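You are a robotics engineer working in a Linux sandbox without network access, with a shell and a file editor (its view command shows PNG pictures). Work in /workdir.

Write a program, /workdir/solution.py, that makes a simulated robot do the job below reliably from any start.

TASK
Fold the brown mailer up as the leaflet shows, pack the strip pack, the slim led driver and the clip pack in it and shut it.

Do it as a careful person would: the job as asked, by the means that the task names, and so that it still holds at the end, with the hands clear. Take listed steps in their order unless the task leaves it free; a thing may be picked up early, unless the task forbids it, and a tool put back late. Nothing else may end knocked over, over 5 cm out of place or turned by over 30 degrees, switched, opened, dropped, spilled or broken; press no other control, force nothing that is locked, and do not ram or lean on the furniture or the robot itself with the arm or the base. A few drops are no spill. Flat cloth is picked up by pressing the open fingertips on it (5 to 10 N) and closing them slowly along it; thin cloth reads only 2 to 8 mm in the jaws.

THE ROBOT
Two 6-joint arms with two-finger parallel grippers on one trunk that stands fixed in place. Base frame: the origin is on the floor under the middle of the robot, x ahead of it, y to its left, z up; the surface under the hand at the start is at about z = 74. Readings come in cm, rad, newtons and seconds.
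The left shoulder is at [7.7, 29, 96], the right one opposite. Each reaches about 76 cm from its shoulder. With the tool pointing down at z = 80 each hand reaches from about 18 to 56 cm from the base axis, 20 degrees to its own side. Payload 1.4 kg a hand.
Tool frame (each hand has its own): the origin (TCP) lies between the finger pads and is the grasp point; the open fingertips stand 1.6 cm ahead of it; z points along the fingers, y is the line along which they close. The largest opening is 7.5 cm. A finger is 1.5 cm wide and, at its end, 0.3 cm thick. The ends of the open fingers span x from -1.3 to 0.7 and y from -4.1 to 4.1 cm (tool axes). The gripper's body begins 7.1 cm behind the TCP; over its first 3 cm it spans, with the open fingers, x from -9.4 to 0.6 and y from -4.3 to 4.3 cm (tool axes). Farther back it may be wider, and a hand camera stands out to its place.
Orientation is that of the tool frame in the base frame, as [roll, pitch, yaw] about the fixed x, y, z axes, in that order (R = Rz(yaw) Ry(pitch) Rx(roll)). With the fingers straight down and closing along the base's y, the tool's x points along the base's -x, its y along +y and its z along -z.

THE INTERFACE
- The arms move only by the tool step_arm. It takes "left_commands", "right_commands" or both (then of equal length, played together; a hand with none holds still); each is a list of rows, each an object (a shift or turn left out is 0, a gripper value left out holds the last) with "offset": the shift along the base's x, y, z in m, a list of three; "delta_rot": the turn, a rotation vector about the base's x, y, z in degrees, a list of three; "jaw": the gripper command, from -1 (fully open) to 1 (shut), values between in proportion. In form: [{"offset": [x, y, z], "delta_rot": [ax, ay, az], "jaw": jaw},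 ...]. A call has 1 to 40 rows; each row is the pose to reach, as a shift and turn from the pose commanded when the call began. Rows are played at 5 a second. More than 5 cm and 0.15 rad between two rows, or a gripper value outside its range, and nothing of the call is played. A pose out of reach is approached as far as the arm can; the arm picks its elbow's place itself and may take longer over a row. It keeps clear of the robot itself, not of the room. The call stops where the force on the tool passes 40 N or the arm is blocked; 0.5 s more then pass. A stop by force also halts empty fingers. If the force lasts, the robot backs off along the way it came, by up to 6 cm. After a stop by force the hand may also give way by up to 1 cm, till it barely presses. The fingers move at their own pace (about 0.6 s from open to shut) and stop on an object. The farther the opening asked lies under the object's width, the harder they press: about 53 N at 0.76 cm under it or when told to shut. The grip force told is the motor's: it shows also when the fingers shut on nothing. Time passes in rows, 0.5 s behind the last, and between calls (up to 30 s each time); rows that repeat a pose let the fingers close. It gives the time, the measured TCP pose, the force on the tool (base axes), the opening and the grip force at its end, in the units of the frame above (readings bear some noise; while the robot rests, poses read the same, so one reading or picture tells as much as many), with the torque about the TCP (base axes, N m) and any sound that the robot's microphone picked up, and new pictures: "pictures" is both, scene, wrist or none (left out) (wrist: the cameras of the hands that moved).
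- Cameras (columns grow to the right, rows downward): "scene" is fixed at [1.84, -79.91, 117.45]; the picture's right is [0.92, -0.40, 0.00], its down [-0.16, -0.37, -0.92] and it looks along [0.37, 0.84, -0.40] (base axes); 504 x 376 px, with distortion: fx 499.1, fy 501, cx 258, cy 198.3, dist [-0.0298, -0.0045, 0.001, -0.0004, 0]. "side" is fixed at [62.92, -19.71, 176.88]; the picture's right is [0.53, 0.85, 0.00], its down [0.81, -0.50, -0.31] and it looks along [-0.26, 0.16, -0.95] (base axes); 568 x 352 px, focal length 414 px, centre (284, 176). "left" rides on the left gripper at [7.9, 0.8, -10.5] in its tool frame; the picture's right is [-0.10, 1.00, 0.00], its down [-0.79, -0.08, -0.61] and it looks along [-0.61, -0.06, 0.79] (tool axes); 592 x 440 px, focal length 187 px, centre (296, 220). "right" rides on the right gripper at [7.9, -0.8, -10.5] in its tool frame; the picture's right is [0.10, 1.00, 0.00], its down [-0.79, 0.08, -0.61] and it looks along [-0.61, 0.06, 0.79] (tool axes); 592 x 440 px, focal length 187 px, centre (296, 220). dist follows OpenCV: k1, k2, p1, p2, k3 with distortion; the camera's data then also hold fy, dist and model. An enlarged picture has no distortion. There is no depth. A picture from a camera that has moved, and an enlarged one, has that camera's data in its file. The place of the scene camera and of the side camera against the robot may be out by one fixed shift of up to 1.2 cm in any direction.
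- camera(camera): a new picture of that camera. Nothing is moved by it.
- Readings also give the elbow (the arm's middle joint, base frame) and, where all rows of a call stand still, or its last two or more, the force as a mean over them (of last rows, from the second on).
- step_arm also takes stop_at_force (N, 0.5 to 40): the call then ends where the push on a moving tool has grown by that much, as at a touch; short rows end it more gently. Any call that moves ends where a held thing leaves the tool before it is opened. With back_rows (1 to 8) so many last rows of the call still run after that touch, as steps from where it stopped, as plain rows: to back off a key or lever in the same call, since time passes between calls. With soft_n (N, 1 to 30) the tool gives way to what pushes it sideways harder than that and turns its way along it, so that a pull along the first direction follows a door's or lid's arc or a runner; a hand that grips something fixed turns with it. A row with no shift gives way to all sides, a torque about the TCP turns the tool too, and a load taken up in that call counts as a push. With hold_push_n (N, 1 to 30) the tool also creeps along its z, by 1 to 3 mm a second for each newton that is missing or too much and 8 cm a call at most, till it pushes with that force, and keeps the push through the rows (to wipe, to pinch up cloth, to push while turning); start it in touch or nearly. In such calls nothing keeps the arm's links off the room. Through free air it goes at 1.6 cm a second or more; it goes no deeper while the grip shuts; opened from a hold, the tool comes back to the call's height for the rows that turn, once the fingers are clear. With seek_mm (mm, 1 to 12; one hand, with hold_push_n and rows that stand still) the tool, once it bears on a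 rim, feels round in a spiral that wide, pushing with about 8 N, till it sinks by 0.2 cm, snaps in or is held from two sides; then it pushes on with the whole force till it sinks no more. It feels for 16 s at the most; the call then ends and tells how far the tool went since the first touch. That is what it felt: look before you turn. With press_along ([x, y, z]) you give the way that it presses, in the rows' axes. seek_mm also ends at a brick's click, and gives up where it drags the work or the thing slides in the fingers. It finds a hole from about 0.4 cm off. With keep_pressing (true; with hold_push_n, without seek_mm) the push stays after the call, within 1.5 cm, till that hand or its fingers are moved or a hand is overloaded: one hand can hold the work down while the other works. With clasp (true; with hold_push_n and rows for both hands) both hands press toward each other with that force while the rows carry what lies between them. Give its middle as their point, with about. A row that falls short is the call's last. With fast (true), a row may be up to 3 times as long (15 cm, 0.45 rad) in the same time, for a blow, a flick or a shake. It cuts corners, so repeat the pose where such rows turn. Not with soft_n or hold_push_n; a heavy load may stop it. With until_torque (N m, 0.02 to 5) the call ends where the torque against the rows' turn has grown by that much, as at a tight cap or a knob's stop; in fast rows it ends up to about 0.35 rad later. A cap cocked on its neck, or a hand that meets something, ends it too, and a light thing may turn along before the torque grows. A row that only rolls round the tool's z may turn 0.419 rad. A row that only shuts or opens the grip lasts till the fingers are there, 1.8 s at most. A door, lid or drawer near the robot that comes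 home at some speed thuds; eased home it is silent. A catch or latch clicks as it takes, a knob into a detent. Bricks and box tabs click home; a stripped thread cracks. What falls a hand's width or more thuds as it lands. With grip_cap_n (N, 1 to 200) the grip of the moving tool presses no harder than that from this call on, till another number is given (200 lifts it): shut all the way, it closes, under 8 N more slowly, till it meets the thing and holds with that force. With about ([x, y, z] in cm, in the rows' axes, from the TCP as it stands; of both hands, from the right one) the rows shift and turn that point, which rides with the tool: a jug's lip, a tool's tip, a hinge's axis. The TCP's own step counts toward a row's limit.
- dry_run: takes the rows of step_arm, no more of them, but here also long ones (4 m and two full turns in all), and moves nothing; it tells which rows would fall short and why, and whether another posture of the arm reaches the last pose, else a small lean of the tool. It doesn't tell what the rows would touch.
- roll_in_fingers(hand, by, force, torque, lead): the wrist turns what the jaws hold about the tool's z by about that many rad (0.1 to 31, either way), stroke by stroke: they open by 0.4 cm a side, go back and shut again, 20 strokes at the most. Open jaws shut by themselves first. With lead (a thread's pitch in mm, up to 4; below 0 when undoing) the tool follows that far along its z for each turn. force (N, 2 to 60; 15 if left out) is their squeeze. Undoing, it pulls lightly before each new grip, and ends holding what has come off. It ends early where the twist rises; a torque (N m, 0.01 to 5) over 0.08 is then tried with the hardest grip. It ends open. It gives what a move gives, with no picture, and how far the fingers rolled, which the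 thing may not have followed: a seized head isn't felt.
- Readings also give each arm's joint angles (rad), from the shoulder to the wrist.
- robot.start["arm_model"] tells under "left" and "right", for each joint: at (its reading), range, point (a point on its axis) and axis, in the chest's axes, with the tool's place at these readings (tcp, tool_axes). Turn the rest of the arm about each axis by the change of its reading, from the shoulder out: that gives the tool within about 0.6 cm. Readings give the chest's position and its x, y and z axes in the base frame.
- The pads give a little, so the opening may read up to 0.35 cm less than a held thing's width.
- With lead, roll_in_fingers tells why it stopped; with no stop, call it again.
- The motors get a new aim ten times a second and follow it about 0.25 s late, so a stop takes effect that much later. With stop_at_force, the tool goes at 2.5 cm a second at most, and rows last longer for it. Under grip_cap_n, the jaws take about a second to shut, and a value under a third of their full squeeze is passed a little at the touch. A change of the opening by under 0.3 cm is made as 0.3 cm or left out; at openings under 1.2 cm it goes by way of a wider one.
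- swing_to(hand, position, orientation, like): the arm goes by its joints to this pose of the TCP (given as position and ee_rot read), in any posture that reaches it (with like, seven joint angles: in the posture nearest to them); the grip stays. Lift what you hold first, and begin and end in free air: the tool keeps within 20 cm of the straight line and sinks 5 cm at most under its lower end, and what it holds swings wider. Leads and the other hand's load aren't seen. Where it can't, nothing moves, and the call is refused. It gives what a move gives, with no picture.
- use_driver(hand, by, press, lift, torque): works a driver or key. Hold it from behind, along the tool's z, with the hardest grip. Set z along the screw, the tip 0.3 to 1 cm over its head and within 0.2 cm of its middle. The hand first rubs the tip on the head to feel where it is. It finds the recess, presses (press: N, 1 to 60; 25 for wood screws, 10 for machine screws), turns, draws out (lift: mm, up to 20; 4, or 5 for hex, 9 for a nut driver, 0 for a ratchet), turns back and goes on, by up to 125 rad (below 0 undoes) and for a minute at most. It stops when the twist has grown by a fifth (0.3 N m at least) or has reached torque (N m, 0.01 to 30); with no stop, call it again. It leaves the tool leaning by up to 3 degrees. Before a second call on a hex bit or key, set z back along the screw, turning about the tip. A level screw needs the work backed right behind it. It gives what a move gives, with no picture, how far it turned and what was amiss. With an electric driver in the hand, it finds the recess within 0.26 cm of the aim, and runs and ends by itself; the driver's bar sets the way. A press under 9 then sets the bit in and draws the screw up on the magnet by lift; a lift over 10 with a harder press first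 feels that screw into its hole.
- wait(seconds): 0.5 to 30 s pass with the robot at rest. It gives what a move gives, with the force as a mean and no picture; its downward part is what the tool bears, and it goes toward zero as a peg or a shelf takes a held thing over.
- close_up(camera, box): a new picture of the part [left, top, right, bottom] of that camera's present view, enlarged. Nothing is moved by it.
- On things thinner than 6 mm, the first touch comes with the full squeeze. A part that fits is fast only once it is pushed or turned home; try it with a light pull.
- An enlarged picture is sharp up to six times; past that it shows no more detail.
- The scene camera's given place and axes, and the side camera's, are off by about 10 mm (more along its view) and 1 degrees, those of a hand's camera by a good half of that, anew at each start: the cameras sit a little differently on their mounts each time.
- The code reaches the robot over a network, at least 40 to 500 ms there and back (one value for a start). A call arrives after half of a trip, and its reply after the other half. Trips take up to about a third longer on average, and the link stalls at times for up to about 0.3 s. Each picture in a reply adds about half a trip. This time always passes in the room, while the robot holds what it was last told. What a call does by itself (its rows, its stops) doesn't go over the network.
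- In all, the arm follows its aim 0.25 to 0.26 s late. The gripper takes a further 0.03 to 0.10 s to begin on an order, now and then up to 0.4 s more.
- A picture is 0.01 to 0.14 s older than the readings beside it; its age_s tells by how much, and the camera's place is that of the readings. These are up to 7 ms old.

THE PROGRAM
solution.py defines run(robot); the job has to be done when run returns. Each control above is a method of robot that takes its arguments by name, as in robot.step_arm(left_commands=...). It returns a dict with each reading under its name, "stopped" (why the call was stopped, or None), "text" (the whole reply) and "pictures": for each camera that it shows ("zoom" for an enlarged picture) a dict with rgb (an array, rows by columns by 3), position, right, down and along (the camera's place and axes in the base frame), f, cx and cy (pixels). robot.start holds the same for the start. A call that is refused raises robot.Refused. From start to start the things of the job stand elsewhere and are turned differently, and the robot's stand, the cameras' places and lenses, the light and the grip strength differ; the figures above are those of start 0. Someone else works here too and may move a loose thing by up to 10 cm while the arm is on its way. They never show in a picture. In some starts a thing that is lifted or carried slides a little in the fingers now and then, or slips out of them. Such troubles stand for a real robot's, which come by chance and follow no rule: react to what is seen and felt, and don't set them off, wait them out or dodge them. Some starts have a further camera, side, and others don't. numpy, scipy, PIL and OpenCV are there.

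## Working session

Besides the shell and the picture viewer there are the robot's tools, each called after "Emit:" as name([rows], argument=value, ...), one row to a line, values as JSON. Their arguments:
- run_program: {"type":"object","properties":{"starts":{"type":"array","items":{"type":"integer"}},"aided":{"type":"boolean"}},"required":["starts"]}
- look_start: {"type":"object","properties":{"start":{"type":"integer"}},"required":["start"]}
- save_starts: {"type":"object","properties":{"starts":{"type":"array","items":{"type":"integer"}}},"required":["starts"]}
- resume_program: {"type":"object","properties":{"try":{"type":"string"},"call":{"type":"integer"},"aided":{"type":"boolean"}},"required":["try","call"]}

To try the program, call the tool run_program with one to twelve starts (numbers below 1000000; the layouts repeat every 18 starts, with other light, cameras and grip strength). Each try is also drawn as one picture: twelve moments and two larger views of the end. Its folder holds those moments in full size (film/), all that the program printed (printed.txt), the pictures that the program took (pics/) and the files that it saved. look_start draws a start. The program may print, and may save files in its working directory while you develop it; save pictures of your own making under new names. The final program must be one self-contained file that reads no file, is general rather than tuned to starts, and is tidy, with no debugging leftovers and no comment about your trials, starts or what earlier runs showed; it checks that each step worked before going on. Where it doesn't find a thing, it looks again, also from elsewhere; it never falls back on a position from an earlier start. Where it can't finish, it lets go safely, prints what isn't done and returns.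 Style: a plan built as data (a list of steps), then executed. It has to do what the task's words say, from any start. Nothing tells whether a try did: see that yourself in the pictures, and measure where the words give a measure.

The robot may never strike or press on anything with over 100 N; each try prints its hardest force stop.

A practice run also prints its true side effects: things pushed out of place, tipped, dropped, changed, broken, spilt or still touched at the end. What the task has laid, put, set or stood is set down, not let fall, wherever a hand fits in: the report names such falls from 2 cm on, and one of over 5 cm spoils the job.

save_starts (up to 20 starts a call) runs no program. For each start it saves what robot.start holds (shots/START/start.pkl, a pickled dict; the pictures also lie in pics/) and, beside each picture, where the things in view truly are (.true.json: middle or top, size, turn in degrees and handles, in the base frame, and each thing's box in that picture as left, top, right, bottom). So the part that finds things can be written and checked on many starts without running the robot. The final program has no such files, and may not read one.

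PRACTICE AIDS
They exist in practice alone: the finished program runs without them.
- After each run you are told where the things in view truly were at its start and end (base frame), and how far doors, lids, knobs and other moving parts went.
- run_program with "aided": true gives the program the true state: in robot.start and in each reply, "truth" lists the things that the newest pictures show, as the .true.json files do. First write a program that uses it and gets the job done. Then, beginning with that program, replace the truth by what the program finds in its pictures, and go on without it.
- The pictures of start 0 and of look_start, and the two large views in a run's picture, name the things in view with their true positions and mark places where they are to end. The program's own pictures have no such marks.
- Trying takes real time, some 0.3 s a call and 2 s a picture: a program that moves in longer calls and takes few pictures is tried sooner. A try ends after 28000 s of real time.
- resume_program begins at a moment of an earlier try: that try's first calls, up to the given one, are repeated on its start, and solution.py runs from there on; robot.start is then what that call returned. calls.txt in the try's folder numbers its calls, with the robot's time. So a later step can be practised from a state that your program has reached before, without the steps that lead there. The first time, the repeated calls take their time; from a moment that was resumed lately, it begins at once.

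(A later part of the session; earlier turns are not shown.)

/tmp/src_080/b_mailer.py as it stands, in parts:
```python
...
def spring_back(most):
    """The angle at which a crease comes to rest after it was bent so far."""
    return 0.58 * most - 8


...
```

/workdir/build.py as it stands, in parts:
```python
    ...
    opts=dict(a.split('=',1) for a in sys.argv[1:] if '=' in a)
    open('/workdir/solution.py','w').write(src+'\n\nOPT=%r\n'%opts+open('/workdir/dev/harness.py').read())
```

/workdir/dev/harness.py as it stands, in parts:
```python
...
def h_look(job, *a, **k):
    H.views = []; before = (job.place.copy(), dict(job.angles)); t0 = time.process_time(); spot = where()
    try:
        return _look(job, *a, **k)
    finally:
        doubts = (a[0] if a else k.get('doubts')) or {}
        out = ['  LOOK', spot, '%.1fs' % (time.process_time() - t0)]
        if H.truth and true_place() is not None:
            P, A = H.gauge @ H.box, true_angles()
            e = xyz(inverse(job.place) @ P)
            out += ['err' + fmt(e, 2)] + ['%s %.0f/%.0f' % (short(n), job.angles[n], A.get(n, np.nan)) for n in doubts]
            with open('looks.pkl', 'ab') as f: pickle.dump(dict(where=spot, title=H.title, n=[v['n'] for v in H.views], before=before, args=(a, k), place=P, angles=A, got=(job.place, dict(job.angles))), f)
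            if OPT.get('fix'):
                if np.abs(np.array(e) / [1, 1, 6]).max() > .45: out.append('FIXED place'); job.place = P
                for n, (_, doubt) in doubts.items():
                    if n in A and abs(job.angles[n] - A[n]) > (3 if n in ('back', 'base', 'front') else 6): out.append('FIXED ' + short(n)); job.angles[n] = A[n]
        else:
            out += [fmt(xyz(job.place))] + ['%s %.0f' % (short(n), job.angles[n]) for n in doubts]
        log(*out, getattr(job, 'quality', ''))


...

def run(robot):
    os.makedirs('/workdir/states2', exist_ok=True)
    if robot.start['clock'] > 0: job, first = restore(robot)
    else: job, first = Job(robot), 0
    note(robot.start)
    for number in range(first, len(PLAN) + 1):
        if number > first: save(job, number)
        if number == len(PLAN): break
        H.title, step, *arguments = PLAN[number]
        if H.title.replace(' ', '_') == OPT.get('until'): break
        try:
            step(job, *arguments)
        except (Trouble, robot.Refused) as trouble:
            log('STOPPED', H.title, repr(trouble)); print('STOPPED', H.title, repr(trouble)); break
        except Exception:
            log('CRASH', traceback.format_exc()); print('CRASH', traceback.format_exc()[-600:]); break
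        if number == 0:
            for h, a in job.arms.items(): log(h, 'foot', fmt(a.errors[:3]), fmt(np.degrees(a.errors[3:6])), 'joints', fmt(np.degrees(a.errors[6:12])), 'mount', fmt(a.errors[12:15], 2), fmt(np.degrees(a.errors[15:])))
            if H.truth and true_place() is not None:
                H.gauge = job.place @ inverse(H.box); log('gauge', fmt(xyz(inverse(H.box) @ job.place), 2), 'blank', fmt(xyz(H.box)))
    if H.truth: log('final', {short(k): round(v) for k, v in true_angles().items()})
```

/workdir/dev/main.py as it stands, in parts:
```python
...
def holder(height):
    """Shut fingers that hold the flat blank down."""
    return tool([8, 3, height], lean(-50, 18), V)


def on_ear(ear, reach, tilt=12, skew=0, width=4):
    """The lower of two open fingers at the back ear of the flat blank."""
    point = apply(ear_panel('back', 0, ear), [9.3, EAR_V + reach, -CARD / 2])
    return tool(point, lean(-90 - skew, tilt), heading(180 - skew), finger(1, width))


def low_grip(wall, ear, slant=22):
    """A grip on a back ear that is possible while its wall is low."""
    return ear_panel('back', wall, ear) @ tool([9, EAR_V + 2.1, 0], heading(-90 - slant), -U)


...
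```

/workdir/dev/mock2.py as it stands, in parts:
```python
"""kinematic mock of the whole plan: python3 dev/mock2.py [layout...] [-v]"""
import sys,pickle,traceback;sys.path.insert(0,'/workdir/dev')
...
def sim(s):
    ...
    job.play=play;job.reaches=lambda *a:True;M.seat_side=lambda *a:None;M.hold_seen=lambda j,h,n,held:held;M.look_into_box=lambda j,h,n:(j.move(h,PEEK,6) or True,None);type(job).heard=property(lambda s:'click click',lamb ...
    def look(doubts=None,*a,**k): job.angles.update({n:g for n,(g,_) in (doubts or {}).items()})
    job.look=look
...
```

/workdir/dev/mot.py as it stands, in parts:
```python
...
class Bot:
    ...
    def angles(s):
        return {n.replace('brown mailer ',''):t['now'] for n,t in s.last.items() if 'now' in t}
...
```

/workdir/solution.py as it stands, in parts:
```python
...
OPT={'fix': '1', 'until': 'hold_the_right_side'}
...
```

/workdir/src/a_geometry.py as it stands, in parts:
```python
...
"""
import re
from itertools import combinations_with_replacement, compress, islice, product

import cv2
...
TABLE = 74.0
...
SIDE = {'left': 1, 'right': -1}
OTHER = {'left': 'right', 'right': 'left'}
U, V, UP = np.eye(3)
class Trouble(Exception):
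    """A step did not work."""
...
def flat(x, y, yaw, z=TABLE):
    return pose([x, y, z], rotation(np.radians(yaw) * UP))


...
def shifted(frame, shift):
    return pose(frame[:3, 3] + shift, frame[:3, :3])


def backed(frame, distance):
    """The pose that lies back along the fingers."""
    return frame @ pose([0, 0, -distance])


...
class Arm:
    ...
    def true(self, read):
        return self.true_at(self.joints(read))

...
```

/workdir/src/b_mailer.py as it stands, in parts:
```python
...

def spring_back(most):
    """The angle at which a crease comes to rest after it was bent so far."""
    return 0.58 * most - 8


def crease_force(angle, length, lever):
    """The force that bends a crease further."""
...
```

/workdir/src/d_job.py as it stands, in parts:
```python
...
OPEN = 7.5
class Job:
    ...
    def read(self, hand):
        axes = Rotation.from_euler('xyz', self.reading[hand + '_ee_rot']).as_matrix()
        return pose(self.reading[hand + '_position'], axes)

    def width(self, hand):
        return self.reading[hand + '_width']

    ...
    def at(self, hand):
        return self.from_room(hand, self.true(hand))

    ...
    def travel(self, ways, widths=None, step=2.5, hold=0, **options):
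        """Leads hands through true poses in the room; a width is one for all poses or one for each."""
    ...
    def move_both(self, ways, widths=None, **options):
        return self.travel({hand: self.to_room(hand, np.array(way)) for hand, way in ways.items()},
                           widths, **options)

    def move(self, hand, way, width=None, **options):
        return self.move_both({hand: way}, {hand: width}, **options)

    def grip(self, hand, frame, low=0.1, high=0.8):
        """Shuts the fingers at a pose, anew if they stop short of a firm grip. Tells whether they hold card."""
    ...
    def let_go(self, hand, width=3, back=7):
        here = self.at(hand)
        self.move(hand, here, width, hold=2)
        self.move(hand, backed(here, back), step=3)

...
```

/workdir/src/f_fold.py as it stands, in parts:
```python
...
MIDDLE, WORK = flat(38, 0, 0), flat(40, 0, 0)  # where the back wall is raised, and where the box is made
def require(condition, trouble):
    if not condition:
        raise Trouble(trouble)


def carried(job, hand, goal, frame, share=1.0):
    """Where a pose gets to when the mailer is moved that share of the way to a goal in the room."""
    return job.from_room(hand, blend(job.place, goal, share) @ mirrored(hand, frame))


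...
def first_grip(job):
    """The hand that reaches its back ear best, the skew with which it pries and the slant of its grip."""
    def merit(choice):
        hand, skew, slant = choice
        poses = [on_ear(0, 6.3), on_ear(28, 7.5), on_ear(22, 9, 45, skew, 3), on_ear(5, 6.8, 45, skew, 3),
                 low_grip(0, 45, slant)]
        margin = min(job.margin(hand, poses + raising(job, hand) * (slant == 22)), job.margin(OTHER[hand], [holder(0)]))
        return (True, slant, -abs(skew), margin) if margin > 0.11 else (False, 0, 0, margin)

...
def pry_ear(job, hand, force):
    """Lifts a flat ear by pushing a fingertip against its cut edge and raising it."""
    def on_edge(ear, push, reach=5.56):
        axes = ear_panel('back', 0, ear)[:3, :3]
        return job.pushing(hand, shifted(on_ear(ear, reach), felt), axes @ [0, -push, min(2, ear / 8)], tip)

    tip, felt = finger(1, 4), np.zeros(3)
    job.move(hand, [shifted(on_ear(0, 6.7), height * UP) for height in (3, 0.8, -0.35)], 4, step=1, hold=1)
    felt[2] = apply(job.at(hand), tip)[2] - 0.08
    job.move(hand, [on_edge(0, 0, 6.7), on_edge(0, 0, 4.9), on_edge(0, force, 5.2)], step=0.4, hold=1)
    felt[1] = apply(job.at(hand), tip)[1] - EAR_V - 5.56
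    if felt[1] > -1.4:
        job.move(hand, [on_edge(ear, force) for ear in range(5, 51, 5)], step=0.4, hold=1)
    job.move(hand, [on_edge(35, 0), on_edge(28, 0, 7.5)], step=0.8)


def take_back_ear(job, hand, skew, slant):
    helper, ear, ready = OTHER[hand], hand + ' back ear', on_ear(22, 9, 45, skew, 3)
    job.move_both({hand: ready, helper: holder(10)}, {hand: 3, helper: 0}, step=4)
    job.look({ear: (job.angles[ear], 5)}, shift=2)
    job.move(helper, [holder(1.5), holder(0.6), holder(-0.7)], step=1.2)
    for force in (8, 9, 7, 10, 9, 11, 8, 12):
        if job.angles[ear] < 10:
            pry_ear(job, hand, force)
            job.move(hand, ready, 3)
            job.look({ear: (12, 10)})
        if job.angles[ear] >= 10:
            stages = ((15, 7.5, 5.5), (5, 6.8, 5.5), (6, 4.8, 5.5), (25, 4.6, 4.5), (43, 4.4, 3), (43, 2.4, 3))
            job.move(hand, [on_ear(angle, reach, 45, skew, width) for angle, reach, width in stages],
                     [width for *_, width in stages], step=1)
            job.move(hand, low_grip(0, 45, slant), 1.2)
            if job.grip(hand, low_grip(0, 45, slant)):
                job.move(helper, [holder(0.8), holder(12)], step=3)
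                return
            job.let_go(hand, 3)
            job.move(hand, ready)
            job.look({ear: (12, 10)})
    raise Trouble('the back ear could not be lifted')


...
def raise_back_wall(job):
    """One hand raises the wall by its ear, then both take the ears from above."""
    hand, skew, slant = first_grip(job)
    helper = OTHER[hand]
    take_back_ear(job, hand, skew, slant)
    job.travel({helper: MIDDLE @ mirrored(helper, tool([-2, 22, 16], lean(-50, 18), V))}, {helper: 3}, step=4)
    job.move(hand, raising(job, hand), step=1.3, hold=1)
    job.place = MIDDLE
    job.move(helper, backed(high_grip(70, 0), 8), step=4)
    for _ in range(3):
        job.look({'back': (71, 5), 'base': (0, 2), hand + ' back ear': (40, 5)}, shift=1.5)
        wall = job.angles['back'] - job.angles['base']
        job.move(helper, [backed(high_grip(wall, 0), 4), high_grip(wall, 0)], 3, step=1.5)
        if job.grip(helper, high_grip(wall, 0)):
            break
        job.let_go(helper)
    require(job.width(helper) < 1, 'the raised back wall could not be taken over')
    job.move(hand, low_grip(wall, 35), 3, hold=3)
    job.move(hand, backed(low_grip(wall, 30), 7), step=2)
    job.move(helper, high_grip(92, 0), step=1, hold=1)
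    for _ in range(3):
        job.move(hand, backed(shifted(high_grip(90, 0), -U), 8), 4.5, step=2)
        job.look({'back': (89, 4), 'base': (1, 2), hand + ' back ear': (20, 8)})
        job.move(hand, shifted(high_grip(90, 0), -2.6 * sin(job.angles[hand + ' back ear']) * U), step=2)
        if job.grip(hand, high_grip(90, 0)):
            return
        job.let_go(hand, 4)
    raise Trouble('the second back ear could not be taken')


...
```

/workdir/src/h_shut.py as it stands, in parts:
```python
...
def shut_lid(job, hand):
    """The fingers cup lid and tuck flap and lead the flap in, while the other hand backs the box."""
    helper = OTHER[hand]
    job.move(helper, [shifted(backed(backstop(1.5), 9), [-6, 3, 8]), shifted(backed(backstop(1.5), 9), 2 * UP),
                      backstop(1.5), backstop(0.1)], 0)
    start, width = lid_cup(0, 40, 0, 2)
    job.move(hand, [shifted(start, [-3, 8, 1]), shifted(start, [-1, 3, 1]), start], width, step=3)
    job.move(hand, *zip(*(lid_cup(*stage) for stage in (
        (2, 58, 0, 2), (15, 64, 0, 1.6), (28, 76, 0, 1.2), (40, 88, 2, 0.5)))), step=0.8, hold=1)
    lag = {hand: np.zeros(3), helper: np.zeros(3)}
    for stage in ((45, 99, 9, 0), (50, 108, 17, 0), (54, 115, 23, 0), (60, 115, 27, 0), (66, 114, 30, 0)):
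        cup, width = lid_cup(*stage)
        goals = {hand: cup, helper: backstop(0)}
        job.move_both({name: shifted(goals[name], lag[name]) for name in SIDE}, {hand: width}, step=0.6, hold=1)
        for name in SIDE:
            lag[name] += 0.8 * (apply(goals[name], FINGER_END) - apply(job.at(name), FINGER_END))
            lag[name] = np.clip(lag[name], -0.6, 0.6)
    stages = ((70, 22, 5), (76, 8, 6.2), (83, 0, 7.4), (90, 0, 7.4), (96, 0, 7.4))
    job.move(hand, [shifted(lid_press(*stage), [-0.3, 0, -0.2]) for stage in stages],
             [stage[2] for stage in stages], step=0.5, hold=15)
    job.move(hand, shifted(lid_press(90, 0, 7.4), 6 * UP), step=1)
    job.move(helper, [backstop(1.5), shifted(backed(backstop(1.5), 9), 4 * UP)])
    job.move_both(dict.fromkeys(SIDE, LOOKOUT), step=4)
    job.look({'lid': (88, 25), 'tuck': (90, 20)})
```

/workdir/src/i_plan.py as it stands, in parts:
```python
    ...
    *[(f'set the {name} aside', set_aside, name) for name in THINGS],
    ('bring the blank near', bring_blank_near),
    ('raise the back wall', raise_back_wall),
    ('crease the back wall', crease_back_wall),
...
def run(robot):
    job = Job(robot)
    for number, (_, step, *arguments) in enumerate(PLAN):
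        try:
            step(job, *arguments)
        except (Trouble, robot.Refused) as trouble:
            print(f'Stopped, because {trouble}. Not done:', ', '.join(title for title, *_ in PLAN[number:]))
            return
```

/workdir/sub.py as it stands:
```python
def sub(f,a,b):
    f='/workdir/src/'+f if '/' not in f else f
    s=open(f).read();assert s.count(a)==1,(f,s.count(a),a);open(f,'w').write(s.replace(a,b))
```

```bash
cd /workdir && python3 - <<'E'
from sub import sub
import re
s=open('src/f_fold.py').read()
a=s.index('def take_back_ear');b=s.index("    job.travel({helper: MIDDLE @")
s=s[:a]+'''def scoop_ear(job, hand, skew, slant):
    """Slips the lower finger under a lifted ear, and grips the ear."""
    stages = ((15, 7.5, 5.5), (5, 6.8, 5.5), (6, 4.8, 5.5), (25, 4.6, 4.5), (43, 4.4, 3), (43, 2.4, 3))
    job.move(hand, [on_ear(angle, reach, 45, skew, width) for angle, reach, width in stages],
             [width for *_, width in stages], step=1)
    job.move(hand, low_grip(0, 45, slant), 1.2)
    if job.grip(hand, low_grip(0, 45, slant)):
        return True
    job.let_go(hand, 3)
    return False


def take_back_ear(job):
    """One hand holds the blank down, the other gets a back ear between its fingers. Gives that hand and its slant."""
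    def look(shift):
        before = job.place
        job.look({ear: ((2, 18, 34), 5)}, shift)
        return np.linalg.norm((job.place - before)[:3, 3]) < 2.5

    for force in (8, 9, 7, 10, 9, 11, 8, 12, 9, 10):
        hand, skew, slant = first_grip(job)
        helper, ear, ready = OTHER[hand], hand + ' back ear', on_ear(22, 9, 45, skew, 3)
        job.move_both({hand: ready, helper: holder(10)}, {hand: 3, helper: 0}, step=4)
        if not look(2):
            continue
        job.move(helper, [holder(1.5), holder(0.6), holder(-0.7)], step=1.2)
        lifted = job.angles[ear] > 10
        if not lifted:
            met_edge = pry_ear(job, hand, force)
            job.move(hand, ready, 3)
            lifted = look(1) and (job.angles[ear] > 10 or not met_edge)
        taken = lifted and scoop_ear(job, hand, skew, slant)
        job.move(helper, shifted(job.at(helper), 11 * UP))
        if taken:
            return hand, slant
    raise Trouble('the back ear could not be lifted')


def draw_blank_near(job, hand, slant):
    """Draws the blank to where the hand can take its ear with the slant that it needs."""
    goal = flat(min(37, job.place[0, 3]), 3 * SIDE[hand], 14 * SIDE[hand])
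    job.move(hand, [carried(job, hand, goal, low_grip(4, 45, slant), share) for share in (0, 0.5, 1)], step=1.5)
    job.place = goal
    job.move(hand, low_grip(0, 33, slant), step=1)
    job.let_go(hand, 2.5)
    job.look({hand + ' back ear': (30, 8)}, shift=2)


def raise_back_wall(job):
    """One hand raises the wall by its ear, then both take the ears from above."""
    hand, slant = take_back_ear(job)
    for _ in range(2):
        if slant < 22:
            draw_blank_near(job, hand, slant)
            hand, slant = take_back_ear(job)
    require(slant == 22, 'the blank could not be drawn near')
    helper = OTHER[hand]
'''+s[b:]
open('src/f_fold.py','w').write(s)
sub('f_fold.py',"        return (True, slant, -abs(skew), margin) if margin > 0.11 else (False, 0, 0, margin)",
"        begun = job.angles[hand + ' back ear'] > 10\n        return (True, begun, slant, -abs(skew), margin) if margin > 0.11 else (False, False, 0, 0, margin)")
sub('f_fold.py','''and raising it."""''','''and raising it. Tells whether it met the edge."""''')
sub('f_fold.py',"    job.move(hand, [on_edge(35, 0), on_edge(28, 0, 7.5)], step=0.8)\n","    job.move(hand, [on_edge(35, 0), on_edge(28, 0, 7.5)], step=0.8)\n    return felt[1] > -1.4\n")
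sub('f_fold.py',"hand + ' back ear': (20, 8)})","hand + ' back ear': (32, 6)})")
sub('i_plan.py',"    ('bring the blank near', bring_blank_near),\n","")
sub('h_shut.py',"    job.look({'lid': (88, 25), 'tuck': (90, 20)})\n","    job.angles['tuck'] = 90\n    job.look({'lid': ((91, 80, 68, 55, 40, 20, 0), 4)})\n    require(job.angles['lid'] > 78, 'the lid did not stay shut')\n")
sub('i_plan.py','''def run(robot):''','''def let_go_safely(job, hand):
    """Lowers a thing that the hand carries till it touches, then opens the hand and draws it back."""
    if job.width(hand) > 2 and job.reading[hand + '_grasp_force'] > 5:
        here = job.true(hand)
        job.travel({hand: shifted(here, (TABLE + 2 - here[2, 3]) * UP)}, stop_at_force=12)
    job.travel({hand: job.true(hand)}, {hand: min(OPEN, job.width(hand) + 2.5)}, hold=3, grip_cap_n=200)
    job.travel({hand: backed(job.true(hand), 8)}, stop_at_force=20)


def run(robot):''')
sub('i_plan.py','''PLAN[number:]))
            return
''','''PLAN[number:]))
            for hand in SIDE:
                with suppress(Trouble, robot.Refused):
                    let_go_safely(job, hand)
            return
''')
sub('a_geometry.py',"import re\n","import re\nfrom contextlib import suppress\n")
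sub('b_mailer.py','''def spring_back(most):
    """The angle at which a crease comes to rest after it was bent so far."""
    return 0.58 * most - 8


''','')
s=open('dev/harness.py').read()
s=s.replace("""            if OPT.get('fix'):
""","""            if not OPT.get('fix'):
                if np.abs(np.array(e) / [1, 1, 6]).max() > .55 or any(n in A and abs(job.angles[n] - A[n]) > (4 if n in ('back', 'base', 'front') else 14) for n in doubts): out.append('NOTE')
            else:
""");open('dev/harness.py','w').write(s)
s=open('dev/mock2.py').read().replace("job.angles.update({n:g for n,(g,_)","job.angles.update({n:np.max(g) for n,(g,_)");open('dev/mock2.py','w').write(s)
E
python3 build.py; timeout 200 python3 dev/mock2.py 11 6 9 crease_the_back_wall | cut -c1-150 | head -20
```

```text
layout 11 [44. -2. -5.] ('right', 0, 0)
   put_down:1512 put strip [ 40. -37.]
   put_down:1512 put slim  [40. 37.]
   put_down:1512 put clip  [40. 45.]
layout 6 [ 31.  -9. -16.] ('right', 0, 22)
   put_down:1512 put strip [ 40. -47.]
   put_down:1512 put slim  [40. 37.]
   put_down:1512 put clip  [40. 45.]
layout 9 [ 33. -17.   2.] ('left', 0, 22)
   put_down:1512 put slim  [40. 35.]
   put_down:1512 put clip  [40. 43.]
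```

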